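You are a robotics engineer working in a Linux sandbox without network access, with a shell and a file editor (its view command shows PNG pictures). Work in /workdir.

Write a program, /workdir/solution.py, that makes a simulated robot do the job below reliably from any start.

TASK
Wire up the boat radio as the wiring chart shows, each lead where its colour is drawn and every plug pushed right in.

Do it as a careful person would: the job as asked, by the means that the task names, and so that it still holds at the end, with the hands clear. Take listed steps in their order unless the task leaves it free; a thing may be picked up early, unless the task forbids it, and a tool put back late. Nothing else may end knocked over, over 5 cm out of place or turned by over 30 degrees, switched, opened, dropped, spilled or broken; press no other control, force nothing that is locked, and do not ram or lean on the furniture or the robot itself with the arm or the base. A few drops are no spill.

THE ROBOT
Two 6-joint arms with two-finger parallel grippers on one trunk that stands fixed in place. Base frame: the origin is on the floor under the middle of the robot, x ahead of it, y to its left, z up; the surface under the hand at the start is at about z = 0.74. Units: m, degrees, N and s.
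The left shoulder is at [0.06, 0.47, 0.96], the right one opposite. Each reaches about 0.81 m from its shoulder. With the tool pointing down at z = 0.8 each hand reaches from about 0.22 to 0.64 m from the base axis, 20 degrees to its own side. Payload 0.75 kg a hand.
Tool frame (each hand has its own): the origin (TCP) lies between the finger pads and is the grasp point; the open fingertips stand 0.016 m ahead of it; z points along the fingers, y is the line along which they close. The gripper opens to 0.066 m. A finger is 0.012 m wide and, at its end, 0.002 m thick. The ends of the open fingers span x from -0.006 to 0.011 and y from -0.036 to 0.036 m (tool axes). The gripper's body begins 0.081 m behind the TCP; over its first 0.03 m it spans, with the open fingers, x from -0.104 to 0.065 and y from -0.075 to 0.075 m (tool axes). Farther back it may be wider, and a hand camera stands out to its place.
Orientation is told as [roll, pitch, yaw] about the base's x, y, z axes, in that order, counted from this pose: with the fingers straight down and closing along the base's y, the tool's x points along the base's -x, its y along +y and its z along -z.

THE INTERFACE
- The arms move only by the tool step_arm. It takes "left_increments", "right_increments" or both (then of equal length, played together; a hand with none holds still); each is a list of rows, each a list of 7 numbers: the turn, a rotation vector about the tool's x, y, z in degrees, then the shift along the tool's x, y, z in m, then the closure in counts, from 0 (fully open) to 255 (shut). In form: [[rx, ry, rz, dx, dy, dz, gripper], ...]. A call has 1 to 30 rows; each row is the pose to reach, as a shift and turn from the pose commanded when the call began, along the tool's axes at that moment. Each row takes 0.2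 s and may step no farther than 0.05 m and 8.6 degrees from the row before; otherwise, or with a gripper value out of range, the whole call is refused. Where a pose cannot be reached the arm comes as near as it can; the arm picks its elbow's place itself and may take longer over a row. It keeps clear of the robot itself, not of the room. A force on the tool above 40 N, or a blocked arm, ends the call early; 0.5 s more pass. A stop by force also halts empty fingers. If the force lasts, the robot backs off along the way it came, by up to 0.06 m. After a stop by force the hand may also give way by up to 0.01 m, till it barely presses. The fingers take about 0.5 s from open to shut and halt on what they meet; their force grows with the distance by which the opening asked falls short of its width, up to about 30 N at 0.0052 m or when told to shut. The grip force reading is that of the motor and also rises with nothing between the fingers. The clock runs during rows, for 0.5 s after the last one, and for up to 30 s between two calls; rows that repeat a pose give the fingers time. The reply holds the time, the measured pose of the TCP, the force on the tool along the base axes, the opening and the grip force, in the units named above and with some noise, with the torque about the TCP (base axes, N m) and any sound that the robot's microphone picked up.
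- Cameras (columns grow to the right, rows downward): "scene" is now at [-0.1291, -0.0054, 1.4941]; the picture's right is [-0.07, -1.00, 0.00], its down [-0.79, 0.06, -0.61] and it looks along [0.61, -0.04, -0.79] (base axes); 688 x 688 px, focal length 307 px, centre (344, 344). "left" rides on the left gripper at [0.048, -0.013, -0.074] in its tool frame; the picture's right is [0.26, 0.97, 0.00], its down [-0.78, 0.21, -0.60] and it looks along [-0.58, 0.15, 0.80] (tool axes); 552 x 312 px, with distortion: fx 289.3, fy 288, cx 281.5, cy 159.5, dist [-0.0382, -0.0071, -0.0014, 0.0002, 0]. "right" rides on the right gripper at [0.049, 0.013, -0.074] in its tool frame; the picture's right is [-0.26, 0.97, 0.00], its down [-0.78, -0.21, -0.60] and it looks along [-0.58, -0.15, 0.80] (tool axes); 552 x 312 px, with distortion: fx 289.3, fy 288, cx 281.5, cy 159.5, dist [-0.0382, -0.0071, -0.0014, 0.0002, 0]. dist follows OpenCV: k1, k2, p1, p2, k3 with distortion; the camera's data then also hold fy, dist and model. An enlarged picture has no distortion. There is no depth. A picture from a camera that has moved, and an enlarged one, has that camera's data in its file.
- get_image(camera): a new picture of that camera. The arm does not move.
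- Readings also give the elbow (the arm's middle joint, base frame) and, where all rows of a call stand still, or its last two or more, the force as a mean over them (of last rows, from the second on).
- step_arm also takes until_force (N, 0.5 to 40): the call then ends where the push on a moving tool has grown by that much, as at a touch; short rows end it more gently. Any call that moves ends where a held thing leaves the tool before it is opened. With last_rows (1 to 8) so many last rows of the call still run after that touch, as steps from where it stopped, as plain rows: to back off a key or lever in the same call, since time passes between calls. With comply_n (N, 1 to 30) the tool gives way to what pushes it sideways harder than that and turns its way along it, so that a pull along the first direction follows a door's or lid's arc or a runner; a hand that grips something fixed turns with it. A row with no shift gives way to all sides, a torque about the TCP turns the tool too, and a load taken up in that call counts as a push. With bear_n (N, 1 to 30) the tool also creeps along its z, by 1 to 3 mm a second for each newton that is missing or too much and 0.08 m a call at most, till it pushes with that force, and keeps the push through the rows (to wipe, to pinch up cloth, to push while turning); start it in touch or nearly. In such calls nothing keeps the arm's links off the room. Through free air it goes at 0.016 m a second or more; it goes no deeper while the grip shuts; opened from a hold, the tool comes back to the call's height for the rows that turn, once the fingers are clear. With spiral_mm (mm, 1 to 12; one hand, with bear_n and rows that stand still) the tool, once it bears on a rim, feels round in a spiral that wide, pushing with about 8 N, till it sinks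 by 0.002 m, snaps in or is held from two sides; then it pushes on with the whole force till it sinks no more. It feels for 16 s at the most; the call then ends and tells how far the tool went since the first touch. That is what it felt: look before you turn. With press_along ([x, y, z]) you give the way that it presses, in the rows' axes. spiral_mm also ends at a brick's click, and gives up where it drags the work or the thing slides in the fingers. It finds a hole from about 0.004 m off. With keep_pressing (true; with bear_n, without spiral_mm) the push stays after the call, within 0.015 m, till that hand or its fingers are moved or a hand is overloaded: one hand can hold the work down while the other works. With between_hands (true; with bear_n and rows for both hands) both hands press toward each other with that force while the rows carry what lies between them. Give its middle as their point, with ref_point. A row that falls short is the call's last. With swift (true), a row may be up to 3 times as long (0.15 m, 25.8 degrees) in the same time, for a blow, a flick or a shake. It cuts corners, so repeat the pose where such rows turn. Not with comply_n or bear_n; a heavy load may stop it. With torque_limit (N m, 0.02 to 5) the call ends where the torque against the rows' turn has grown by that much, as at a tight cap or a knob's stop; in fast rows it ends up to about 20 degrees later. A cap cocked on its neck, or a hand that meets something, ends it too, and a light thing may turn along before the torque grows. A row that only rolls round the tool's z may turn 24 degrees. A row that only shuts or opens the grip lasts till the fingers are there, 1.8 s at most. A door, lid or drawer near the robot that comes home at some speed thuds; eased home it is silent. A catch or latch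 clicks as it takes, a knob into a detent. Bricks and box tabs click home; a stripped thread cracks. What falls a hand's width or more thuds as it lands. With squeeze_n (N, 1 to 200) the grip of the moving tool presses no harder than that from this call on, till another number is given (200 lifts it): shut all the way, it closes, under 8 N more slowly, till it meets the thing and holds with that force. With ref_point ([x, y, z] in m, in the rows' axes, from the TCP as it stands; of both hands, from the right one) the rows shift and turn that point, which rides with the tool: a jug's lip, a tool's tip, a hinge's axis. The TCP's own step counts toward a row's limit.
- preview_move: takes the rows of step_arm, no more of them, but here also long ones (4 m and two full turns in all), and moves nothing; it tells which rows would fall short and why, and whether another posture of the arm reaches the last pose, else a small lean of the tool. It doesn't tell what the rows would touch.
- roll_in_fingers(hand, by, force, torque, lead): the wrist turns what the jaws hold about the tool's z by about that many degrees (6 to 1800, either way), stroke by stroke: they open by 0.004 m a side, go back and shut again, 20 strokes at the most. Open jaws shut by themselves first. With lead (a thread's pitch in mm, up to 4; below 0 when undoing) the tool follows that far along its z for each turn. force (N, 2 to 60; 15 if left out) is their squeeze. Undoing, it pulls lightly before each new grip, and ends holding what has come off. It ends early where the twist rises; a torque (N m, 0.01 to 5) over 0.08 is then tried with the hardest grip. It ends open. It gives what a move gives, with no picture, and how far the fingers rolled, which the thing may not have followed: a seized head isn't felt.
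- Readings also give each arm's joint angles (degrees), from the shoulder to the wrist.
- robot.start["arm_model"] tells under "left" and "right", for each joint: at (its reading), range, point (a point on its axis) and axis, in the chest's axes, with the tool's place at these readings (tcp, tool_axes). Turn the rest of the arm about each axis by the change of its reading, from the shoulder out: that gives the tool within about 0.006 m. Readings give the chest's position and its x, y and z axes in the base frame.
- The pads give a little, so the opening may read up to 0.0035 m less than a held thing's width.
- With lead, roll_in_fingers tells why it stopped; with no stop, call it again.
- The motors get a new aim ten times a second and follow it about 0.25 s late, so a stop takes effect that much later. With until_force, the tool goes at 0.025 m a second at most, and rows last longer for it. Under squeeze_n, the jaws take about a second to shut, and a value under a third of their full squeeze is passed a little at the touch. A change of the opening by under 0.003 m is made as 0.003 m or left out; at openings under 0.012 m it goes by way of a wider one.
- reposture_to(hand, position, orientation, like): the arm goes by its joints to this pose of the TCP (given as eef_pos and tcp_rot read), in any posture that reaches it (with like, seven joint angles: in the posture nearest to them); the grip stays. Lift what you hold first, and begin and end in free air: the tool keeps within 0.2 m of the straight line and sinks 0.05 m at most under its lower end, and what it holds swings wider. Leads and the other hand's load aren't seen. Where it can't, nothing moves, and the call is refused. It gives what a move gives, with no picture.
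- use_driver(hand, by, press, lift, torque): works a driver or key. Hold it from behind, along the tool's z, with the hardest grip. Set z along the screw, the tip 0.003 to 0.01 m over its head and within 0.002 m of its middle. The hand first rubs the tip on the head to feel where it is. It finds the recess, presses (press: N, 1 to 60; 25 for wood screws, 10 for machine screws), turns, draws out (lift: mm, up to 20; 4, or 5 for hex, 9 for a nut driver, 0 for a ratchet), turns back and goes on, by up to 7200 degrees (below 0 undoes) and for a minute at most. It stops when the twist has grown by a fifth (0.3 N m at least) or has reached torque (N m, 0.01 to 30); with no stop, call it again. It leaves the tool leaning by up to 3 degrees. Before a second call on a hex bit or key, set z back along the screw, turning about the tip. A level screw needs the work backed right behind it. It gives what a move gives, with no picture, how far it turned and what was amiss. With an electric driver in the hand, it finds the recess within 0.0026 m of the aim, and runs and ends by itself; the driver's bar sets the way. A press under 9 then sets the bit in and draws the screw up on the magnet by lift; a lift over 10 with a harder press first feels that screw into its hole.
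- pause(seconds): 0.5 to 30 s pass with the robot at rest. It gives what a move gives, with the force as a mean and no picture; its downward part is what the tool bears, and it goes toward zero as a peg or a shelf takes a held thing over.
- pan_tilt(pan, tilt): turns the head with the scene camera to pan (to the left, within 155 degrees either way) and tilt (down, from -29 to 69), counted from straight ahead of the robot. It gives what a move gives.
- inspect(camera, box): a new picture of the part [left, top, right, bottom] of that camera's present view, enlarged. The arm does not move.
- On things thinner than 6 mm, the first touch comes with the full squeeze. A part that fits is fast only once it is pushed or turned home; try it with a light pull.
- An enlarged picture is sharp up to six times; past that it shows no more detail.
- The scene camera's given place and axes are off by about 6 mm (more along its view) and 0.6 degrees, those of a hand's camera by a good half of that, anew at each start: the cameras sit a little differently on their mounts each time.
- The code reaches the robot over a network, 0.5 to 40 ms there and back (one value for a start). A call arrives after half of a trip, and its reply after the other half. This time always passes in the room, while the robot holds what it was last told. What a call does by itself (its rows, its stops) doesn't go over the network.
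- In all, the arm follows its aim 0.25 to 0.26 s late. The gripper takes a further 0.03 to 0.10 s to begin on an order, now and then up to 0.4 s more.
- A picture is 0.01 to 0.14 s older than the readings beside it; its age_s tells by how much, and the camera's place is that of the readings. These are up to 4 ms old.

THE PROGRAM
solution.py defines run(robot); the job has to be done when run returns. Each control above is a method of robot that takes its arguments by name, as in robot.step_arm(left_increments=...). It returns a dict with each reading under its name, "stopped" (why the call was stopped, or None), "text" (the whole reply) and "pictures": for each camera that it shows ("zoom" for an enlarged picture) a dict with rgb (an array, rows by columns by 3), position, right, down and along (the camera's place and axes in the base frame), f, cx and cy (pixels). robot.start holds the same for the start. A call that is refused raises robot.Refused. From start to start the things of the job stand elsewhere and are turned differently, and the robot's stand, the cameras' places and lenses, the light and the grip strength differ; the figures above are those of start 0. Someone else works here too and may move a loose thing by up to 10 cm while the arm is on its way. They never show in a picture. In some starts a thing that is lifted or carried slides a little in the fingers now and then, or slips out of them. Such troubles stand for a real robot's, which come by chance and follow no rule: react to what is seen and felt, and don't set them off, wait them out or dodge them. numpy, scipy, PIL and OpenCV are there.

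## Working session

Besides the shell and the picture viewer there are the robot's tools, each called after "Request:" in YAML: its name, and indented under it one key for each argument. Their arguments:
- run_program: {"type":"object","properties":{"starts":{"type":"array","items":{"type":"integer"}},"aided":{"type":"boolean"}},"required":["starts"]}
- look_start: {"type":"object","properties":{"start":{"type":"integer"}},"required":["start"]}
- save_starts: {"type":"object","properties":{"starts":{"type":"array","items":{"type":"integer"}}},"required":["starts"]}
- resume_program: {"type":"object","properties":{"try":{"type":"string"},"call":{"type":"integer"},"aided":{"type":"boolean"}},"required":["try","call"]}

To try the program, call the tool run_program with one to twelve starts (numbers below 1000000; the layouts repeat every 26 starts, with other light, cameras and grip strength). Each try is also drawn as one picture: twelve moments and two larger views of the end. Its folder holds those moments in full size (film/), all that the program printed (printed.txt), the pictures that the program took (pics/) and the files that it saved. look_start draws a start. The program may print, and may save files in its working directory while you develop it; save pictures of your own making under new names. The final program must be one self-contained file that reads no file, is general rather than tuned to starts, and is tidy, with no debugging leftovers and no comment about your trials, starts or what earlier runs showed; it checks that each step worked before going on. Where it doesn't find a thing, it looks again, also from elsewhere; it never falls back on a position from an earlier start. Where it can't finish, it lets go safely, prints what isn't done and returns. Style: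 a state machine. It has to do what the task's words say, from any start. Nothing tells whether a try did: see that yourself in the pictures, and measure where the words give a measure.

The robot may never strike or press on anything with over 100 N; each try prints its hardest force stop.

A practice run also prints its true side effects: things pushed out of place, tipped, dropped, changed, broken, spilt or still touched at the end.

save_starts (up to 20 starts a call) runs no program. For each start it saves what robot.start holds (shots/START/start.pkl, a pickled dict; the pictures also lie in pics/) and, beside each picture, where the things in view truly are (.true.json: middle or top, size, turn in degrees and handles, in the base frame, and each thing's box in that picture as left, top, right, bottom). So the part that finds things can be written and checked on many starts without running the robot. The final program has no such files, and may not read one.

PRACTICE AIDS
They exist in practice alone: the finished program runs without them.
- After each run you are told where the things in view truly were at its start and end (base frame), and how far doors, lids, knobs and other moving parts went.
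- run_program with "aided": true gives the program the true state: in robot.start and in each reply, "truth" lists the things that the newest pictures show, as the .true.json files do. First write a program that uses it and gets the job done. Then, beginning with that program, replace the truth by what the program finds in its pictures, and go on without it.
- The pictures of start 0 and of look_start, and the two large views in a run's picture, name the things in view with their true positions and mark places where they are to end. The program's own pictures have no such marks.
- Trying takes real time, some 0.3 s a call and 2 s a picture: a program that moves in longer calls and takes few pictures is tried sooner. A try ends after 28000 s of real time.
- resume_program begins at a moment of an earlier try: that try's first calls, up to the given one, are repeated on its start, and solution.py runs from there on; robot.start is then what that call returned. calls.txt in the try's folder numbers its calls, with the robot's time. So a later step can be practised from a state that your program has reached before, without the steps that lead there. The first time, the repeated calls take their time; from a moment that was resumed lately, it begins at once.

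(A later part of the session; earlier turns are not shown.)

```bash
cd /workdir; ls runs; for d in runs/01[0-3]*; do echo $d; cut -c1-260 $d/printed.txt; done
```

```text
002_start1
003_start0
004_start0
005_start0
006_start0
007_start0
008_start0
009_start1
010_start0
010_start1
010_start3
010_start7
runs/010_start0
Traceback (most recent call last):
  File "solution.py", line 583, in run
    try: go(robot)
         ~~^^^^^^^
  File "solution.py", line 592, in go
    frame,_=find_socket_row(Z,Pose([0.53,0,SOCKET_Z],np.eye(3)),0.12)
            ~~~~~~~~~~~~~~~^^^^^^^^^^^^^^^^^^^^^^^^^^^^^^^^^^^^^^^^^^
  File "solution.py", line 421, in find_socket_row
    spots = meet_plane(origin, find_rings(views, frame, depth), SOCKET_Z * UP, UP)
                               ~~~~~~~~~~^^^^^^^^^^^^^^^^^^^^^
  File "solution.py", line 412, in find_rings
    dy, dx = np.unravel_index(contrast[y - 2:y + 3, x - 2:x + 3].argmax(), (5, 5))
                              ~~~~~~~~~~~~~~~~~~~~~~~~~~~~~~~~~~~~~~~~~^^
ValueError: attempt to get argmax of an empty sequence
runs/010_start1
[0.5127 0.     0.776 ] 0.19171586182279968 [ 0.306   0.2015  0.132   0.0406 -0.011  -0.0627 -0.1142 -0.2103 -0.309  -0.4029] [-0.  0.  0.  0. -0. -0. -0. -0.  0.  0.]
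59
14 left True 14 err [-0.5 -4.1 -0.7] q [ 52.  17. 108. -17.  46.  68.] rms 0.13 cpu 0.3
16 left True 4 err [ 1.3 -4.7  1.6] q [ 51.  21. 118. -52.  52.  81.] rms 0.14 cpu 0.2
18 left True 10 err [-1.7 -1.  -0.4] q [ 46.  24. 107. -22.  32.  49.] rms 0.17 cpu 0.3
20 left True 10 err [ 0.6 -0.5 -0.3] q [ 56.  40.  82. -36.  57.  98.] rms 0.14 cpu 0.3
22 left True 16 err [-0.2  0.9 -5. ] q [ 57.  39.  89. -37.  25.  92.] rms 0.15 cpu 0.3
24 left True 22 err [-0.7 -0.1 -0.8] q [ 69.  46.  69. -33.  58.  86.] rms 0.18 cpu 0.3
[-0.69  0.07  0.17  1.51  0.42  2.57] [-3.02 -0.39  2.46  0.03 -0.22 -0.18] [[ 0.21 -0.01 -0.1  -0.83  0.07  0.47]
 [ 0.09  0.49  0.42  0.29  0.21  0.2 ]]
28 right True 9 err [-0.9  0.5 -2.5] q [ 42.   8. 122. -18.  38.  55.] rms 0.17 cpu 0.4
30 right True 13 err [ 1.5  3.6 -0.5] q [  3.   7. 140.  78.  21. -63.] rms 0.17 cpu 0.5
32 right True 7 err [ 0.5 -0.3 -1.3] q [ 45.  24. 116. -55.  49.  78.] rms 0.17 cpu 0.3
34 right True 7 err [ 0.6 -0.1  0.7] q [ 52.  34.  95. -39.  49.  99.] rms 0.18 cpu 0.4
36 right True 19 err [1.5 1.1 0.9] q [ 54.  35.  95. -40.  21.  93.] rms 0.18 cpu 0.4
38 right True 21 err [ 1.5 -1.  -1.2] q [ 68.  43.  75. -35.  55.  86.] rms 0.2 cpu 0.4
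[ 0.03  0.02  0.41  1.23 -2.04 -0.98] [-0.42 -2.76 -1.15 -0.42 -0.17 -0.14] [[ 0.1   0.01 -0.29 -0.22  0.13  0.15]
 [ 0.1   0.46  0.43  0.13  0.17  0.14]]
[ 0.0052 -0.0001 -0.0046  0.4087  0.1765 -0.1439  0.0089  0.1846] [0.5215 0.     0.776 ] 0.3763546386889719 [ 0.3004  0.1951  0.125   0.0327 -0.0195 -0.0717 -0.1238 -0.2211 -0.3213 -0.4165] [0.7761 0.7761 0.7761 0.7761 0.776  0.776  0.776  0.776  0.776  0.776 
[[0.0, -0.1], [-0.2, 0.1], [-0.0, -0.1], [-0.0, -0.2], [0.0, 0.1], [0.0, 0.1], [-0.2, -0.2], [0.0, 0.1], [-0.0, -0.2], [0.0, -0.2], [-0.1, -0.1], [0.1, 0.2]]
runs/010_start3
[0.5325 0.     0.776 ] -0.39655753007136935 [ 0.3034  0.1954  0.1235  0.0289 -0.0244 -0.0777 -0.1311 -0.2305 -0.3329 -0.4302] [-0.      0.      0.0001 -0.     -0.     -0.0001 -0.      0.      0.      0.    ]
50
14 left True 10 err [-0.7 -4.3 -2.4] q [ 50.  20. 104. -21.  47.  63.] rms 0.17 cpu 0.2
16 left True 5 err [-0.9 -2.9  0.6] q [ 49.  22. 116. -52.  53.  80.] rms 0.17 cpu 0.2
18 left True 9 err [-1.2 -1.6 -0.4] q [ 45.  26. 105. -20.  32.  45.] rms 0.21 cpu 0.3
20 left True 10 err [-0.5  1.1 -0.8] q [ 56.  40.  82. -36.  56.  98.] rms 0.18 cpu 0.3
22 left True 13 err [-1.3  0.8 -5.3] q [ 57.  38.  90. -39.  25.  94.] rms 0.21 cpu 0.3
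24 left True 18 err [ 1.3  0.3 -1.2] q [ 69.  45.  71. -34.  58.  86.] rms 0.22 cpu 0.3
[ 0.74  0.25  0.14 -3.01  2.56  3.81] [ 1.8  -1.69 -1.59  0.31 -0.17 -0.24] [[ 0.15 -0.1  -0.17 -0.35  0.09  0.25]
 [ 0.17  0.47  0.31  0.13  0.23  0.23]]
28 right True 8 err [ 0.1  1.6 -2.5] q [ 43.   8. 122. -19.  37.  53.] rms 0.21 cpu 0.5
30 right True 10 err [-0.5  1.3 -0.7] q [  3.   6. 142.  78.  21. -63.] rms 0.21 cpu 0.5
32 right True 7 err [ 1.9 -0.   1.1] q [ 45.  23. 117. -55.  49.  79.] rms 0.2 cpu 0.4
34 right True 6 err [1.1 1.7 1.9] q [ 52.  33.  96. -40.  49. 100.] rms 0.2 cpu 0.3
36 right True 17 err [ 0.6 -0.8 -1.2] q [ 55.  35.  96. -42.  21.  95.] rms 0.24 cpu 0.5
38 right True 20 err [ 1.6 -1.2 -1.1] q [ 68.  42.  76. -35.  55.  86.] rms 0.34 cpu 0.5
[ 1.22  0.21  0.02 -0.88 -1.4  -1.57] [ 0.61 -1.83  2.84 -0.23  0.12  0.04] [[ 0.05 -0.02 -0.08 -0.36 -0.16  0.32]
 [ 0.14  0.46  0.47  0.14  0.23  0.22]]
[ 0.002   0.0047  0.0129 -0.4607 -0.4949 -0.94   -0.0157  1.2872] [0.5168 0.     0.776 ] 0.8906538369098208 [ 0.3006  0.1957  0.1257  0.0335 -0.0185 -0.0706 -0.1228 -0.22   -0.3204 -0.4158] [0.776  0.776  0.7761 0.776  0.776  0.776  0.776  0.7761 0.7761 0.7761
[[-0.2, -0.5], [0.0, 0.1], [0.2, 0.1], [-0.1, 0.0], [0.1, -0.1], [-0.0, 0.2], [-0.4, -0.4], [0.1, 0.1], [0.0, 0.1], [-0.2, -0.6], [-0.2, 0.0], [0.4, 0.2]]
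runs/010_start7
[0.5148 0.     0.776 ] -0.015273985733331242 [ 0.2905  0.1853  0.1151  0.0229 -0.0291 -0.0813 -0.1333 -0.2304 -0.3306 -0.4257] [ 0.      0.      0.      0.     -0.     -0.     -0.     -0.0001  0.0001  0.    ]
54
14 left True 10 err [ 0.6 -2.9 -1.2] q [ 54.  20. 104. -23.  48.  63.] rms 0.2 cpu 0.3
16 left True 5 err [ 0.6 -3.   1.7] q [ 49.  22. 116. -53.  51.  80.] rms 0.15 cpu 0.2
18 left True 10 err [-1.7 -1.2 -0.9] q [ 45.  26. 104. -20.  33.  45.] rms 0.2 cpu 0.3
20 left True 10 err [ 0.2  1.  -0.6] q [ 56.  42.  80. -35.  57.  97.] rms 0.15 cpu 0.3
22 left True 15 err [ 0.4  1.2 -6.1] q [ 57.  39.  88. -38.  25.  93.] rms 0.19 cpu 0.3
24 left True 20 err [ 0.8  1.  -0.5] q [ 69.  45.  70. -34.  58.  86.] rms 0.18 cpu 0.3
[ 0.95  0.51 -0.02 -3.86  0.3  -1.74] [ 1.37 -1.34 -5.08  0.22  0.2   0.16] [[ 0.18  0.   -0.   -0.45 -0.12  0.3 ]
 [ 0.14  0.62  0.35  0.15  0.2   0.18]]
28 right True 9 err [-1.2  3.  -2.6] q [ 41.   9. 122. -18.  37.  56.] rms 0.18 cpu 0.5
30 right True 9 err [ 0.5  5.1 -0.2] q [  4.   6. 140.  80.  23. -64.] rms 0.17 cpu 0.5
32 right True 6 err [ 0.7 -0.4 -0. ] q [ 46.  23. 117. -55.  49.  80.] rms 0.17 cpu 0.4
34 right True 6 err [ 1.5 -0.6  0.5] q [ 52.  33.  96. -39.  50.  99.] rms 0.19 cpu 0.5
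36 right True 19 err [ 0.   0.1 -0.7] q [ 54.  34.  96. -40.  21.  93.] rms 0.23 cpu 0.5
38 right True 19 err [ 1.3 -1.3 -1.7] q [ 68.  42.  76. -35.  54.  87.] rms 0.28 cpu 0.4
[-0.46  0.1   0.05  2.82 -0.41 -1.13] [ 1.89  2.55  5.21 -0.6   0.15  0.06] [[ 0.1  -0.07 -0.16 -0.33  0.06  0.21]
 [ 0.18  0.51  0.48  0.16  0.19  0.2 ]]
[-0.0092 -0.0015  0.0031  0.1169  0.055  -0.3145  0.005   0.3749] [0.5198 0.     0.776 ] 0.35962834245342856 [ 0.298   0.1931  0.1229  0.0308 -0.0212 -0.0734 -0.1255 -0.2229 -0.3233 -0.4188] [0.7758 0.7759 0.7759 0.776  0.776  0.776  0.776  0.7761 0.7763 0.776
[[-0.0, -0.1], [-0.2, 0.1], [0.2, 0.1], [0.1, 0.1], [-0.0, -0.0], [-0.1, -0.1], [-0.2, -0.2], [0.0, 0.1], [0.2, 0.1], [-0.1, -0.7], [-0.1, 0.1], [0.2, 0.2]]
```

```bash
cd /workdir; ls; ls runs | tail -20; cat src/a_base.py src/b_arm.py
```

```text
arm1.py
cal.pkl
cal.py
cal2.py
cal3.py
exp.py
geo0.py
idk.py
kin.py
lib0.py
mont.py
mp.py
pics
runs
shots
solution.py
src
start0
tmpl.pkl
v
002_start1
003_start0
004_start0
005_start0
006_start0
007_start0
008_start0
009_start1
010_start0
010_start1
010_start3
010_start7
"""Wires the boat radio: reads the chart, then plugs in the five leads one plug at a time.

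Lengths are in metres and angles in degrees unless a name says otherwise. A plug's frame has its
origin in the middle of the plug's body and its x along the pin.
"""
import itertools

import cv2
import numpy as np
from scipy.optimize import least_squares
from scipy.spatial.transform import Rotation

TABLE_Z = 0.74
SOCKET_Z = TABLE_Z + 0.036
SOCKETS = 10
SIDES = {"left": 1.0, "right": -1.0}
DOWN = np.diag([-1.0, 1.0, -1.0])
UP = np.array([0.0, 0.0, 1.0])


# ---------------------------------------------------------------- geometry

def turn(vector):
    """Rotation matrix of a rotation vector in degrees."""
    return cv2.Rodrigues(np.radians(np.asarray(vector, float)))[0]


def turn_of(matrix):
    """Rotation vector, in degrees, of a rotation matrix."""
    return Rotation.from_matrix(matrix).as_rotvec(degrees=True)


def heading(yaw):
    return turn([0, 0, yaw])


def yaw_of(axes):
    return float(np.degrees(np.arctan2(axes[1, 0], axes[0, 0])))


def wrap(angle):
    return (angle + 180.0) % 360.0 - 180.0


def hand_axes(yaw, pitch, roll=0.0):
    """Tool axes for fingers that lean forward by pitch, rolled about the level direction yaw."""
    return heading(yaw) @ turn([roll, 0, 0]) @ turn([0, -pitch, 0]) @ DOWN


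class Pose:
    """A place p and axes R (as columns)."""

    def __init__(self, p, R):
        self.p, self.R = np.asarray(p, float), np.asarray(R, float)

    def __matmul__(self, other):
        return Pose(self.p + self.R @ other.p, self.R @ other.R)

    def inverse(self):
        return Pose(-self.R.T @ self.p, self.R.T)

    def apply(self, points):
        return np.asarray(points, float) @ self.R.T + self.p

    def local(self, points):
        return (np.asarray(points, float) - self.p) @ self.R

    def shifted(self, shift):
        return Pose(self.p + shift, self.R)

    def nudged(self, change):
        """Moved by change[:3] and turned by change[3:], both along its own axes."""
        return self @ Pose(change[:3], turn(change[3:]))


class View:
    """A picture with its camera; `given` is the camera's pose as read, `pose` as corrected."""

    def __init__(self, picture):
        self.rgb = np.ascontiguousarray(picture["rgb"], dtype=np.uint8)
        axes = np.array([picture["right"], picture["down"], picture["along"]], float).T
        self.given = self.pose = Pose(picture["position"], Rotation.from_matrix(axes).as_matrix())
        self.focal = np.array([picture["f"], picture.get("fy", picture["f"])], float)
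        self.centre = np.array([picture["cx"], picture["cy"]], float) - 0.5
        self.dist = np.array(picture.get("dist", np.zeros(5)), float)

    def project(self, points, pose=None):
        local = (pose or self.pose).local(points)
        flat = local[..., :2] / np.maximum(local[..., 2:], 1e-3)
        if self.dist.any():
            k1, k2, p1, p2 = self.dist[:4]
            x, y = flat[..., 0], flat[..., 1]
            r2 = np.minimum(x * x + y * y, 2.0)
            gain = 1 + k1 * r2 + k2 * r2 * r2
            flat = np.stack([x * gain + 2 * p1 * x * y + p2 * (r2 + 2 * x * x),
                             y * gain + p1 * (r2 + 2 * y * y) + 2 * p2 * x * y], -1)
        return self.centre + self.focal * flat

    def holds(self, pixels, margin=1):
        height, width = self.rgb.shape[:2]
        return ((pixels >= margin) & (pixels <= np.array([width, height]) - 1 - margin)).all(-1)

    def sample(self, grid):
        """The colours at a 2-D grid of points, and which of the points are in the picture."""
        pixels = self.project(grid).astype(np.float32)
        return cv2.remap(self.rgb, pixels, None, cv2.INTER_LINEAR), self.holds(pixels)


def mosaic(views, grid):
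    """Several pictures laid on one grid of points, each point from the picture it is deepest in."""
    image = np.zeros(grid.shape, np.uint8)
    best = np.zeros(grid.shape[:2], np.float32)
    for view in views:
        colours, seen = view.sample(grid)
        pixels = view.project(grid)
        inside = np.minimum(pixels, np.array(view.rgb.shape[1::-1]) - pixels).min(-1) * seen
        image[inside > best] = colours[inside > best]
        best = np.maximum(best, inside)
    return image, best > 0


def meet_plane(origin, directions, point, normal):
    reach = ((point - origin) @ normal) / (directions @ normal)
    return origin + directions * reach[..., None]


class Trouble(Exception):
    """A step did not work; the message says which."""


# ---------------------------------------------------------------- arms

class Arm:
    """One arm, steered in joint space so that friction and the joints' zero errors are made up for.

    `q` holds the true joint angles: the readings plus `offset`, which the calibration finds.
    """

    JOINTS = [0, 1, 3, 4, 5, 6]
    STIFFNESS = np.array([75.0, 265.0, 250.0, 70.0, 150.0, 20.0])   # N m per radian
    FRICTION = np.array([0.18, 0.85, 0.55, 0.32, 0.32, 0.35])       # lag of a moving joint

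    def __init__(self, robot, side):
        self.robot, self.side, self.sign = robot, side, SIDES[side]
        model = robot.start["arm_model"][side]
        chest = np.array(robot.start["chest position"])
        self.zero = np.array(model["at"])[self.JOINTS]
        self.limits = np.array(model["range"])[self.JOINTS]
        self.points = np.array(model["point"])[self.JOINTS] + chest
        axes = np.array(model["axis"])[self.JOINTS]
        self.axes = axes / np.linalg.norm(axes, axis=1, keepdims=True)
        self.rest = Pose(np.array(model["tcp"]) + chest,
                         Rotation.from_matrix(np.array(model["tool_axes"]).T).as_matrix())
        self.offset = np.zeros(6)
        self.mount_error = np.zeros(6)
        self.closure = 0
        self.lag = np.stack([np.zeros(6), self.FRICTION], 1)        # per joint: sag, friction
        self.lag_cov = np.tile(np.diag([0.3, 0.12]) ** 2, (6, 1, 1))
        self.read(robot.start)
        self.aim = self.reading.copy()
        self.mount = self.forward(self.reading).inverse() @ View(robot.start["pictures"][side]).given

    # ------------------------------------------------ kinematics

    def forward(self, q, jacobian=False):
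        R, shift, axes, points = np.eye(3), np.zeros(3), [], []
        for axis, point, angle in zip(self.axes, self.points, np.radians(q - self.zero)):
            axes.append(R @ axis)
            points.append(R @ point + shift)
            R = R @ cv2.Rodrigues(axis * angle)[0]
            shift = points[-1] - R @ point
        tool = Pose(shift, R) @ self.rest
        if not jacobian:
            return tool
        axes = np.array(axes)
        return tool, np.vstack([np.cross(axes, tool.p - np.array(points)).T, axes.T])

    def inverse(self, pose, seed):
        """Joint angles near seed for a tool pose, or None."""
        q = np.array(seed, float)
        for _ in range(50):
            tool, J = self.forward(q, True)
            miss = np.r_[pose.p - tool.p, cv2.Rodrigues(pose.R @ tool.R.T)[0].ravel()]
            if np.abs(miss).max() < 2e-5:
                return q
            step = np.degrees(np.linalg.solve(J.T @ J + 1e-6 * np.eye(6), J.T @ miss))
            q += step * min(1.0, 25.0 / np.abs(step).max())
        return None

    def posture(self, pose):
        """The elbow-up, wrist-down joint angles for a tool pose, or None if it is out of reach."""
        wrist_back = np.linalg.norm(self.rest.p - self.points[4])
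        wrist = pose.p - wrist_back * pose.R[:, 2]
        upper, fore = np.linalg.norm(np.diff(self.points[[1, 2, 4]], axis=0), axis=1)
        out = wrist - self.points[1]
        span = np.linalg.norm(out)
        if not 0.16 < span < upper + fore - 0.012:
            return None

        def slope(v):
            return np.degrees(np.arctan2(v[2], np.hypot(v[0], v[1])))

        def signed(a, b, axis):
            a, b = a - axis * (a @ axis), b - axis * (b @ axis)
            return np.degrees(np.arctan2(np.cross(a, b) @ axis, a @ b))

        rest_upper, rest_fore = self.points[2] - self.points[1], self.points[4] - self.points[2]
        level = np.cross(self.axes[1], UP)
        rest_rise = [np.degrees(np.arctan2(v[2], v @ level)) for v in (rest_upper, rest_fore)]
        rise = slope(out) + np.degrees(np.arccos((upper ** 2 + span ** 2 - fore ** 2) / (2 * upper * span)))
        fall = slope(out) - np.degrees(np.arccos((fore ** 2 + span ** 2 - upper ** 2) / (2 * fore * span)))
        q = self.zero.copy()
        q[0] += signed(level, out, self.axes[0])
        q[1] += rest_rise[0] - rise
        q[2] += rest_rise[1] - fall - (rest_rise[0] - rise)
        for joint, column in ((3, 2), (4, 2), (5, 0)):
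            tool, J = self.forward(q, True)
            q[joint] = wrap(q[joint] + signed(tool.R[:, column], pose.R[:, column], J[3:, joint]))
        q = self.inverse(pose, q)
        if q is None or (q < self.limits[:, 0] + 6).any() or (q > self.limits[:, 1] - 6).any():
            return None
        return q

    # ------------------------------------------------ readings

    def read(self, reply):
        side = self.side
        place = np.array(reply[side + "_eef_pos"])
        axes = Rotation.from_euler("xyz", reply[side + "_tcp_rot"], degrees=True).as_matrix() @ DOWN
        coarse = np.array(reply[side + "_joint angles"])[self.JOINTS]
        self.reading = self.refine(coarse, Pose(place, axes), 0.06)
        self.width = float(reply[side + "_gripper_width"])
        self.force = np.array(reply.get(side + "_mean force", reply[side + "_contact_force"]), float)

    def refine(self, coarse, pose, angle_noise):
        """Joint readings are rounded; the tool's pose tells the rest."""
        tool, J = self.forward(coarse, True)
        system = np.vstack([np.radians(J[:3]) / 1e-4, J[3:] / angle_noise, np.eye(6) / 0.06])
        miss = np.r_[(pose.p - tool.p) / 1e-4, turn_of(pose.R @ tool.R.T) / angle_noise, np.zeros(6)]
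        return coarse + np.linalg.lstsq(system, miss, rcond=None)[0]

    @property
    def q(self):
        return self.reading + self.offset

    @property
    def tool(self):
        return self.forward(self.q)

    def camera_at(self, reading, offset=None, mount_error=None):
        offset = self.offset if offset is None else offset
        mount_error = self.mount_error if mount_error is None else mount_error
        return (self.forward(reading + offset) @ self.mount).nudged(mount_error)

    def look(self, box=None):
        """A picture from the hand's camera, with the camera's and the tool's true poses."""
        if box is None:
            view = View(self.robot.get_image(camera=self.side)["pictures"][self.side])
        else:
            view = View(self.robot.inspect(camera=self.side, box=box)["pictures"]["zoom"])
        view.reading = self.reading = self.refine(self.reading, view.given @ self.mount.inverse(), 0.03)
        view.pose, view.tool = self.camera_at(view.reading), self.tool
        return view

    # ------------------------------------------------ motion

    def send(self, aims, **options):
        """Plays motor aims (joint angles as read), one a row; returns the last reply."""
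        for first in range(0, len(aims), 30):
            origin = self.forward(self.aim).inverse()
            steps = [origin @ self.forward(aim) for aim in aims[first:first + 30]]
            rows = [[*map(float, turn_of(s.R)), *map(float, s.p), int(self.closure)] for s in steps]
            reply = self.robot.step_arm(**{self.side + "_increments": rows}, **options)
            self.read(reply)
            if reply["stopped"]:
                self.aim = self.reading.copy()
                self.lag[:, 0] = 0.0
                self.lag_cov[:, 0, 0] += 1.0
                break
            self.aim = np.array(aims[first:first + 30][-1])
        return reply

    def spaced(self, aims):
        """The same way with rows put in wherever a step would be too long."""
        result, before = [], self.aim
        for aim in aims:
            step = self.forward(before).inverse() @ self.forward(aim)
            count = int(max(np.linalg.norm(step.p) / 0.04, np.linalg.norm(turn_of(step.R)) / 7.0)) + 1
            result += [before + (aim - before) * (i + 1) / count for i in range(count)]
            before = aim
        return result

    def line(self, goal, speed):
        """Joint angles along a straight way of the tool point to goal, easing off at both ends."""
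        start = self.q
        a, b = self.forward(start), self.forward(goal)
        work = max(np.linalg.norm(b.p - a.p) / speed, np.linalg.norm(turn_of(a.R.T @ b.R)) / 6.0,
                   np.abs(goal - start).max() / 9.0)
        pace = np.r_[0.5, np.ones(max(0, int(np.ceil(work - 1.4)))), 0.6, 0.25, 0.06]
        way = []
        for part in np.cumsum(pace) / pace.sum():
            q = start + (goal - start) * part
            for _ in range(3):
                tool, J = self.forward(q, True)
                A = J[:3, :3]
                q[:3] += np.degrees(np.linalg.solve(A.T @ A + 1e-4 * np.eye(3),
                                                    A.T @ (a.p + (b.p - a.p) * part - tool.p)))
            way.append(q)
        return way

    def follow(self, way, push=None, **options):
        """Goes along true joint angles; each joint's aim leads by its lag, and by what push needs."""
        sag, friction = self.lag.T
        lead = np.clip(self.aim - self.reading - sag, -friction, friction) * 0.6
        anchor, sense, aims = self.q, np.zeros(6), []
        for i, q in enumerate(way):
            ahead = way[min(i + 1, len(way) - 1)] if i else way[min(2, len(way) - 1)]
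            moving = np.abs(ahead - anchor) > 0.05
            sense = np.where(moving, np.sign(ahead - anchor), sense)
            anchor = np.where(np.abs(q - anchor) > 0.05, q, anchor)
            aim = q - self.offset + sag + np.where(sense != 0, sense * friction, lead)
            if push is not None:
                aim = aim + np.degrees(self.forward(q, True)[1][:3].T @ push[i] / self.STIFFNESS)
            aims.append(aim)
        before = self.reading
        reply = self.send(self.spaced(aims), **options)
        if not reply["stopped"] and push is None:
            self.learn(np.where((self.reading - before) * sense > 0.1, sense, 0.0), sense)
        return reply

    def learn(self, moved, asked):
        """Kalman update of each joint's sag and friction from how far it rests behind its aim."""
        self.lag_cov += np.diag([0.06, 0.015]) ** 2
        for j, behind in enumerate(self.aim - self.reading):
            H = np.array([1.0, asked[j]])
            surprise = behind - H @ self.lag[j]
            if (moved[j] or surprise * asked[j] > 0) and abs(surprise) < 2.0:
                gain = self.lag_cov[j] @ H / (H @ self.lag_cov[j] @ H + 0.1 ** 2)
                self.lag[j] += gain * surprise
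                self.lag_cov[j] -= np.outer(gain, H @ self.lag_cov[j])
        self.lag[:, 1] = np.clip(self.lag[:, 1], 0.4 * self.FRICTION, 2.0 * self.FRICTION)

    def goal_for(self, pose):
        goal = self.posture(pose)
        if goal is None and np.linalg.norm(pose.p - self.tool.p) < 0.08:
            goal = self.inverse(pose, self.q)
        if goal is None:
            raise Trouble(f"the {self.side} arm cannot reach {pose.p.round(3)}")
        return goal

    def move(self, pose, speed=0.035, within=None, **options):
        """Takes the tool straight to a pose; with `within`, it goes on until it is that near."""
        goal = self.goal_for(pose)
        for _ in range(4):
            reply = self.follow(self.line(goal, speed), **options)
            if reply["stopped"]:
                raise Trouble(f"the {self.side} arm was stopped: {reply['stopped']}")
            if within is None or np.linalg.norm(self.tool.p - pose.p) < within:
                break

    def set_jaws(self, opening):
        """Opens the jaws to a width, or shuts them for a width of 0, with the arm at rest."""
        self.closure = int(round(255 * np.clip(1 - opening / 0.0665, 0, 1)))
        rest = self.reading + self.lag[:, 0]
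        return self.send(self.spaced([rest]) + [rest] * 2)
```

```bash
cd /workdir; cat src/c_panel.py src/dev.py exp.py mp.py; nproc; free -g
```

```text
# ---------------------------------------------------------------- the devices' fronts

def plane_grid(frame, along, up, step):
    """Points of a vertical plane, laid out as the robot sees them: columns run toward its right."""
    ys, zs = np.meshgrid(np.arange(along[1], along[0], -step), np.arange(up[1], up[0], -step))
    return frame.apply(np.stack([np.zeros_like(ys), ys, zs], -1))


def disc(outer, inner=0.0):
    size = int(np.ceil(outer))
    radius = np.hypot(*np.mgrid[-size:size + 1, -size:size + 1])
    kernel = ((radius <= outer) & (radius >= inner)).astype(np.float32)
    return kernel / kernel.sum()


def peak_offset(scores, x, y):
    """Where a peak lies between the samples."""
    def vertex(a, b, c):
        return 0.5 * (a - c) / min(a - 2 * b + c, -1e-9)
    return np.array([x + vertex(*scores[y, x - 1:x + 2]), y + vertex(*scores[y - 1:y + 2, x])])


def detail(image):
    """Print and rings with shading and colour cast taken out."""
    grey = np.sqrt(cv2.cvtColor(image, cv2.COLOR_RGB2GRAY).astype(np.float32) + 5)
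    return cv2.GaussianBlur(grey, (0, 0), 1.5) - cv2.GaussianBlur(grey, (0, 0), 6)


def find_rings(views, frame, depth):
    """Rays of the scene camera to dark holes in even, grey rings, best first."""
    step = 0.00075
    grid = plane_grid(frame, (-0.62, 0.55), (-depth, depth), step)
    image, seen = mosaic(views, grid)
    grey = cv2.cvtColor(image, cv2.COLOR_RGB2GRAY).astype(np.float32)
    band = disc(0.0078 / step, 0.0048 / step)
    ring = cv2.filter2D(grey, -1, band)
    spread = np.sqrt(np.maximum(cv2.filter2D(grey * grey, -1, band) - ring * ring, 0))
    hole = cv2.filter2D(grey, -1, disc(0.0024 / step))
    score = (ring - hole - 1.5 * spread) / (ring + 20) * cv2.erode(seen.astype(np.uint8), np.ones((25, 25)))
    peaks = np.argwhere((score == cv2.dilate(score, np.ones((21, 21)))) & (score > 0.15))
    peaks = sorted(peaks, key=lambda yx: -score[tuple(yx)])[:30]
    contrast = cv2.filter2D(grey, -1, disc(0.0065 / step, 0.0035 / step)) - cv2.filter2D(grey, -1, disc(0.0032 / step))
    points = []
    for y, x in peaks:
        dy, dx = np.unravel_index(contrast[y - 2:y + 3, x - 2:x + 3].argmax(), (5, 5))
        u, v = peak_offset(contrast, x + dx - 2, y + dy - 2)
        points.append(grid[0, 0] - step * (u * frame.R[:, 1] + v * UP))
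    return np.array(points).reshape(-1, 3) - views[0].pose.p


def find_socket_row(views, frame, depth):
    """The row's frame (x into the sockets, y to the left) and the sockets' places, left to right."""
    origin = views[0].pose.p
    spots = meet_plane(origin, find_rings(views, frame, depth), SOCKET_Z * UP, UP)
    row = []
    for a, b in itertools.combinations(spots, 2):
        along = (b - a) / np.linalg.norm(b - a)
        if abs(along[1]) > 0.85 and np.linalg.norm(b - a) > 0.2:
            near = spots[np.abs((spots - a) @ np.cross(UP, along)) < 0.004]
            row = near if len(near) > len(row) else row
    if len(row) < SOCKETS:
        raise Trouble(f"only {len(row)} sockets are in sight")
    row = row[:SOCKETS]
    slope, x = np.polyfit(row[:, 1], row[:, 0], 1)
    return Pose([x, 0, SOCKET_Z], heading(-np.degrees(np.arctan(slope)))), row[np.argsort(-row[:, 1])]


class Panel:
    """The fronts of the devices as the scene camera saw them, used as a calibration target.

    The print on the fronts is found again in the hands' pictures. One fit to all those sightings
    gives the joints' zero errors, the errors of the three cameras and the true place of the row.
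    """

    STEP = 0.0005
    PRIOR = np.r_[0.005, 0.005, 0.008, 0.5, 0.5, 0.5, 0.05, 5.0,
                  np.tile([0.7, 0.7, 0.9, 2.5, 2.5, 2.5, 0.003, 0.003, 0.003, 0.35, 0.35, 0.35], 2)]

    def __init__(self, views, frame, sockets, arms):
        self.arms, self.eye, self.seen_frame = arms, views[0].given, frame
        along = frame.local(sockets)[:, 1]
        grid = plane_grid(frame, (along.min() - 0.07, along.max() + 0.07), (-0.04, 0.09), self.STEP)
        self.detail = detail(mosaic(views, grid)[0])
        self.rays, self.socket_rays = self.eye.local(grid), self.eye.local(sockets)
        self.marks = self.choose_marks(frame.local(grid), along)
        self.sightings = []
        self.adopt(np.zeros(len(self.PRIOR)))

    def choose_marks(self, local, along):
        """Pixels of the rings and of well-defined bits of print above them."""
        beside = np.abs(local[0, :, 1][:, None] - along)
        level = int(np.abs(local[:, 0, 2]).argmin())
        marks = [(int(u), level, 24, 24) for u in beside.argmin(0)]
        height = local[:, 0, 2][:, None]
        allowed = (beside.min(1) < 0.022) & (height > 0.017) & (height < 0.072)
        corners = cv2.goodFeaturesToTrack(self.detail, 70, 0.06, 26, mask=allowed.astype(np.uint8), blockSize=21)
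        return marks + [(int(u), int(v), 20, 14) for u, v in corners[:, 0]]

    def geometry(self, errors):
        frame = Pose(self.seen_frame.p + [errors[6], 0, 0], heading(errors[7]) @ self.seen_frame.R)
        return self.eye.nudged(errors[:6]), frame

    def place(self, rays, errors):
        eye, frame = self.geometry(errors)
        return meet_plane(eye.p, rays @ eye.R.T, frame.p, frame.R[:, 0])

    def arm_errors(self, errors, side):
        first = 8 if side == "left" else 20
        return errors[first:first + 6], errors[first + 6:first + 12]

    def adopt(self, errors):
        self.errors = errors
        self.frame = self.geometry(errors)[1]
        self.sockets = self.place(self.socket_rays, errors)
        self.grid = self.place(self.rays, errors)
        for side, arm in self.arms.items():
            arm.offset, arm.mount_error = self.arm_errors(errors, side)

    def match(self, view, reach, quality, together=False):
        """Marks found within `reach` of where they should be: their indices and their pixels."""
        reach = int(reach / self.STEP)
        image, seen = view.sample(self.grid)
        seen &= np.linalg.norm(self.grid - view.pose.p, axis=-1) < 0.36
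        flat = np.pad(detail(image) * cv2.erode(seen.astype(np.uint8), np.ones((9, 9))), reach + 30)
        scores = {}
        for i, (u, v, w, h) in enumerate(self.marks):
            if seen[v, u]:
                window = flat[v + 30 - h:v + 31 + h + 2 * reach, u + 30 - w:u + 31 + w + 2 * reach]
                scores[i] = cv2.matchTemplate(window, self.detail[v - h:v + h + 1, u - w:u + w + 1],
                                              cv2.TM_CCOEFF_NORMED)
        if together and scores:
            votes = sum(np.clip(cv2.dilate(s, np.ones((21, 21))) - 0.55, 0, None) ** 2 for s in scores.values())
            y, x = np.unravel_index(cv2.GaussianBlur(votes, (0, 0), 4).argmax(), votes.shape)
            rows, columns = np.indices(votes.shape)
            scores = {i: s * (np.hypot(rows - y, columns - x) < 20) for i, s in scores.items()}
        found, points = [], []
        for i, score in scores.items():
            _, best, _, (x, y) = cv2.minMaxLoc(score)
            if best > quality and 0 < x < 2 * reach and 0 < y < 2 * reach:
                u, v = (self.marks[i][:2] + peak_offset(score, x, y) - reach).astype(np.float32)
                found.append(i)
                points.append([cv2.getRectSubPix(self.grid[..., k].astype(np.float32), (1, 1), (u, v))[0, 0]
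                               for k in range(3)])
        return found, view.project(np.array(points).reshape(-1, 3))

    def mark_rays(self, indices):
        return np.array([self.rays[self.marks[i][1], self.marks[i][0]] for i in indices])

    def locate(self, view, reach):
        """Corrects a hand's view by the print that it shows; returns the marks found and their pixels."""
        start = view.pose
        for step, (search, quality) in enumerate(((reach, 0.68), (0.005, 0.8), (0.003, 0.84))):
            found, pixels = self.match(view, search, quality, together=step == 0 and reach > 0.008)
            if not found:
                view.pose = start
                break
            points = self.place(self.mark_rays(found), self.errors)
            trust = np.repeat([reach / 2, reach * 80], 3)
            fit = least_squares(lambda x: np.r_[(view.project(points, start.nudged(x * trust)) - pixels).ravel(), 0.5 * x],
                                np.zeros(6), loss="soft_l1", f_scale=1.0 if step == 0 else 0.5, max_nfev=25)
            view.pose = start.nudged(fit.x * trust)
            good = np.linalg.norm(view.project(points) - pixels, axis=1) < 1.2
            found, pixels = [i for i, ok in zip(found, good) if ok], pixels[good]
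        return found, pixels

    def add(self, arm, view, reach):
        """Takes a hand's picture into the calibration; tells whether it showed enough."""
        found, pixels = self.locate(view, reach)
        if len(found) < 4:
            return False
        self.sightings.append((arm, view, self.mark_rays(found), pixels))
        fit = least_squares(self.misfit, self.errors / self.PRIOR, loss="soft_l1", f_scale=2.0, max_nfev=12)
        self.adopt(fit.x * self.PRIOR)
        return True

    def misses(self, errors):
        return [view.project(self.place(rays, errors), arm.camera_at(view.reading, *self.arm_errors(errors, arm.side)))
                - pixels for arm, view, rays, pixels in self.sightings]

    def misfit(self, scaled):
        errors = scaled * self.PRIOR
        heights = (self.place(self.socket_rays, errors)[:, 2] - SOCKET_Z) / 0.0005
        return np.concatenate([miss.ravel() / 1.2 for miss in self.misses(errors)] + [heights, scaled])


# ---------------------------------------------------------------- dev harness
import pickle, time, traceback
np.set_printoptions(precision=4, suppress=True, linewidth=200)


class Spy:
    def __init__(s, robot):
        s.robot, s.start, s.Refused = robot, robot.start, robot.Refused
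        s.log = []; s.truth = robot.start.get('truth'); s.t = 0; s.notes = []
    def __getattr__(s, name):
        def call(**k):
            r = getattr(s.robot, name)(**k)
            if r.get('truth'): s.truth = r['truth']
            s.t = r.get('time_s', s.t)
            s.log.append((name, k, dict(r)))
            return r
        return call
    def plugs(s, col): return [t for t in (s.truth or []) if t['name'] == col + ' radio plug']
    def save(s): pickle.dump((dict(s.start), s.log, s.notes), open('log.pkl', 'wb'))
def zooms(robot, wide, corners, across):
    px = wide.project(corners); lo, hi = px.min(0), px.max(0)
    side = max((hi[0]-lo[0])/across+6, hi[1]-lo[1], 116)
    out=[]
    for u in np.linspace(lo[0], hi[0]-side, across):
        v=(lo[1]+hi[1]-side)/2
        box=[int(u),int(v),int(u)+int(side),int(v)+int(side)]
        out.append(View(robot.inspect(camera='scene',box=box)['pictures']['zoom']))
    return out
def run(robot):
    robot=Spy(robot)
    try: go(robot)
    finally: robot.save()
def park(a): a.move(Pose([0.33,a.sign*0.42,1.02],hand_axes(0,0)))
def go(robot):
    arms={s:Arm(robot,s) for s in SIDES}
    for a in arms.values(): park(a)
    robot.pan_tilt(pan=0,tilt=45)
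    wide=View(robot.get_image(camera='scene')['pictures']['scene'])
    Z=zooms(robot,wide,[[x,y,SOCKET_Z+0.02] for x in(0.44,0.64) for y in(-0.56,0.45)],4)
    frame,_=find_socket_row(Z,Pose([0.53,0,SOCKET_Z],np.eye(3)),0.12)
    frame,sock=find_socket_row(Z,frame,0.025)
    print(frame.p,yaw_of(frame.R),frame.local(sock)[:,1],frame.local(sock)[:,0])
    T=zooms(robot,wide,[[x,y,TABLE_Z] for x in(0.22,0.55) for y in(-0.55,0.5)],3)
    u,v=wide.project([0.8,0,0.98]); robot.inspect(camera='scene',box=[int(u-105),int(v-105),int(u+105),int(v+105)])
    P=Panel(Z,frame,sock,arms); print(len(P.marks))
    for s,a in arms.items():
        first=True
        for k,back,up,yaw,pit,roll in {'left':[(1.5,.15,.09,0,18,0),(0.3,.12,.06,0,30,25),(1.5,.10,.05,-15,22,0),(2.3,.09,.04,22,30,0),(3.3,.10,.04,0,30,-20),(4,.17,.05,0,30,0)],
                                       'right':[(7.3,.15,.09,0,18,0),(8.6,.12,.06,0,25,25),(7.6,.10,.05,0,30,-25),(6.3,.09,.04,-22,30,0),(4.5,.10,.04,0,30,20),(3.5,.17,.05,0,30,0)]}[s]:
            y=np.interp(k,range(10),P.frame.local(P.sockets)[:,1])
            pose=P.frame@Pose([-back,y,up],hand_axes(yaw,pit,roll))
            a.move(pose); e=a.tool.p-pose.p
            t=time.process_time()
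            ok=P.add(a,a.look(),0.035 if first else 0.015); first=first and not ok
            print(len(robot.log),s,ok,len(P.sightings[-1][3]),'err',(e*1000).round(1),'q',a.q.round(0),'rms',np.sqrt(np.mean(np.concatenate(P.misses(P.errors))**2)).round(2),'cpu %.1f'%(time.process_time()-t))
        a.move(Pose([0.38,a.sign*0.25,0.9],hand_axes(0,15))); park(a)
        print(a.offset.round(2),(a.mount_error*[1e3,1e3,1e3,1,1,1]).round(2),a.lag.T.round(2))
    print(P.errors[:8],P.frame.p,yaw_of(P.frame.R),P.frame.local(P.sockets)[:,1],P.sockets[:,2])
    print([m.mean(0).round(1).tolist() for m in P.misses(P.errors)])
    robot.notes.append(P.errors)
import cv2,glob,numpy as np,sys
# usage: mp.py run cols scale names...
run=glob.glob(f'runs/{sys.argv[1]}*')[0]; cols=int(sys.argv[2]); W=int(sys.argv[3])
fs=[]
for n in sys.argv[4:]:
    fs+=sorted(glob.glob(f'{run}/{n}' if '/' in n else f'{run}/pics/{n}*.png'))
ims=[]
for f in fs:
    im=cv2.imread(f); im=cv2.resize(im,(W,int(im.shape[0]*W/im.shape[1])),interpolation=cv2.INTER_AREA if W<im.shape[1] else cv2.INTER_CUBIC)
    cv2.putText(im,f.split('/')[-1][:-4],(3,14),0,0.5,(255,0,255),1); ims.append(im)
rows=[]
for i in range(0,len(ims),cols):
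    r=ims[i:i+cols]; H=max(x.shape[0] for x in r)
    r=[np.pad(x,((0,H-x.shape[0]),(0,0),(0,0))) for x in r]+[np.zeros((H,W,3),np.uint8)]*(cols-len(r))
    rows.append(np.hstack(r))
cv2.imwrite('v/m.png',np.vstack(rows))
2
               total        used        free      shared  buff/cache   available
Mem:               3           0           3           0           0           3
Swap:              0           0           0
```

View /workdir/start0/pics/000_scene.png

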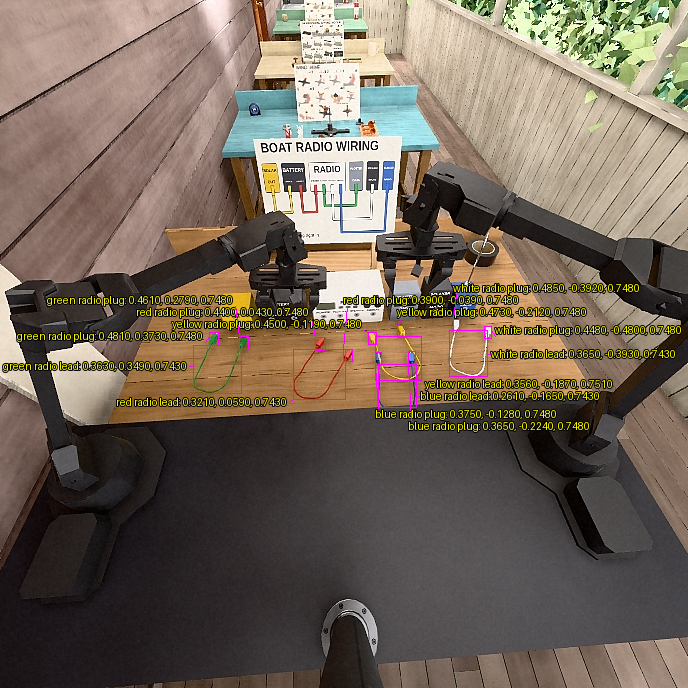

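```bash
cd /workdir; ls runs/010_start1 runs/010_start1/pics | head -60; cat runs/010_start1/calls.txt | head -30; python3 mp.py 010_start1 2 800 '*zoom*'; python3 -c "
import pickle
s,log,n=pickle.load(open('runs/010_start1/log.pkl','rb'))
print(s['truth'][:3]); print([t['name'] for t in s['truth']])"
```

```text
runs/010_start1:
calls.txt
film
film.png
log.pkl
pics
printed.txt
solution.py

runs/010_start1/pics:
000_left.json
000_left.png
000_right.json
000_right.png
000_scene.json
000_scene.png
005_scene.json
005_scene.png
006_zoom.json
006_zoom.png
007_zoom.json
007_zoom.png
008_zoom.json
008_zoom.png
009_zoom.json
009_zoom.png
010_zoom.json
010_zoom.png
011_zoom.json
011_zoom.png
012_zoom.json
012_zoom.png
013_zoom.json
013_zoom.png
015_left.json
015_left.png
018_left.json
018_left.png
020_left.json
020_left.png
023_left.json
023_left.png
025_left.json
025_left.png
027_left.json
027_left.png
032_right.json
032_right.png
035_right.json
035_right.png
037_right.json
037_right.png
040_right.json
040_right.png
042_right.json
042_right.png
044_right.json
044_right.png
1 3.2 s step_arm
2 5.7 s step_arm
3 6.8 s pan_tilt
4 6.9 s get_image
5 6.9 s inspect
6 7.0 s inspect
7 7.0 s inspect
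8 7.1 s inspect
9 7.5 s inspect
10 7.5 s inspect
11 7.6 s inspect
12 7.6 s inspect
13 10.9 s step_arm
14 10.9 s get_image
15 13.3 s step_arm
16 13.4 s get_image
17 15.7 s step_arm
18 15.8 s get_image
19 18.4 s step_arm
20 18.4 s get_image
21 20.8 s step_arm
22 20.9 s get_image
23 23.1 s step_arm
24 23.1 s get_image
25 26.2 s step_arm
26 28.6 s step_arm
27 31.1 s step_arm
28 31.1 s get_image
29 35.3 s step_arm
30 35.3 s get_image
[{'name': 'yellow radio lead', 'centre': [0.3, -0.035, 0.744], 'corners': [[0.238, -0.053, 0.743], [0.369, -0.107, 0.748], [0.396, -0.015, 0.748], [0.263, 0.016, 0.746]], 'top_z': 0.748}, {'name': 'yellow radio plug', 'centre': [0.418, -0.021, 0.748], 'size': [0.016, 0.016, 0.05], 'yaw': -107.0, 'tilt': 90, 'foot_top_z': [0.74, 0.756]}, {'name': 'yellow radio plug', 'centre': [0.391, -0.113, 0.748], 'size': [0.016, 0.016, 0.05], 'yaw': -106.0, 'tilt': 90, 'foot_top_z': [0.74, 0.756]}]
['yellow radio lead', 'yellow radio plug', 'yellow radio plug', 'red radio lead', 'red radio plug', 'red radio plug', 'green radio lead', 'green radio plug', 'green radio plug', 'white radio lead', 'white radio plug', 'white radio plug', 'blue radio lead', 'blue radio plug', 'blue radio plug']
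```

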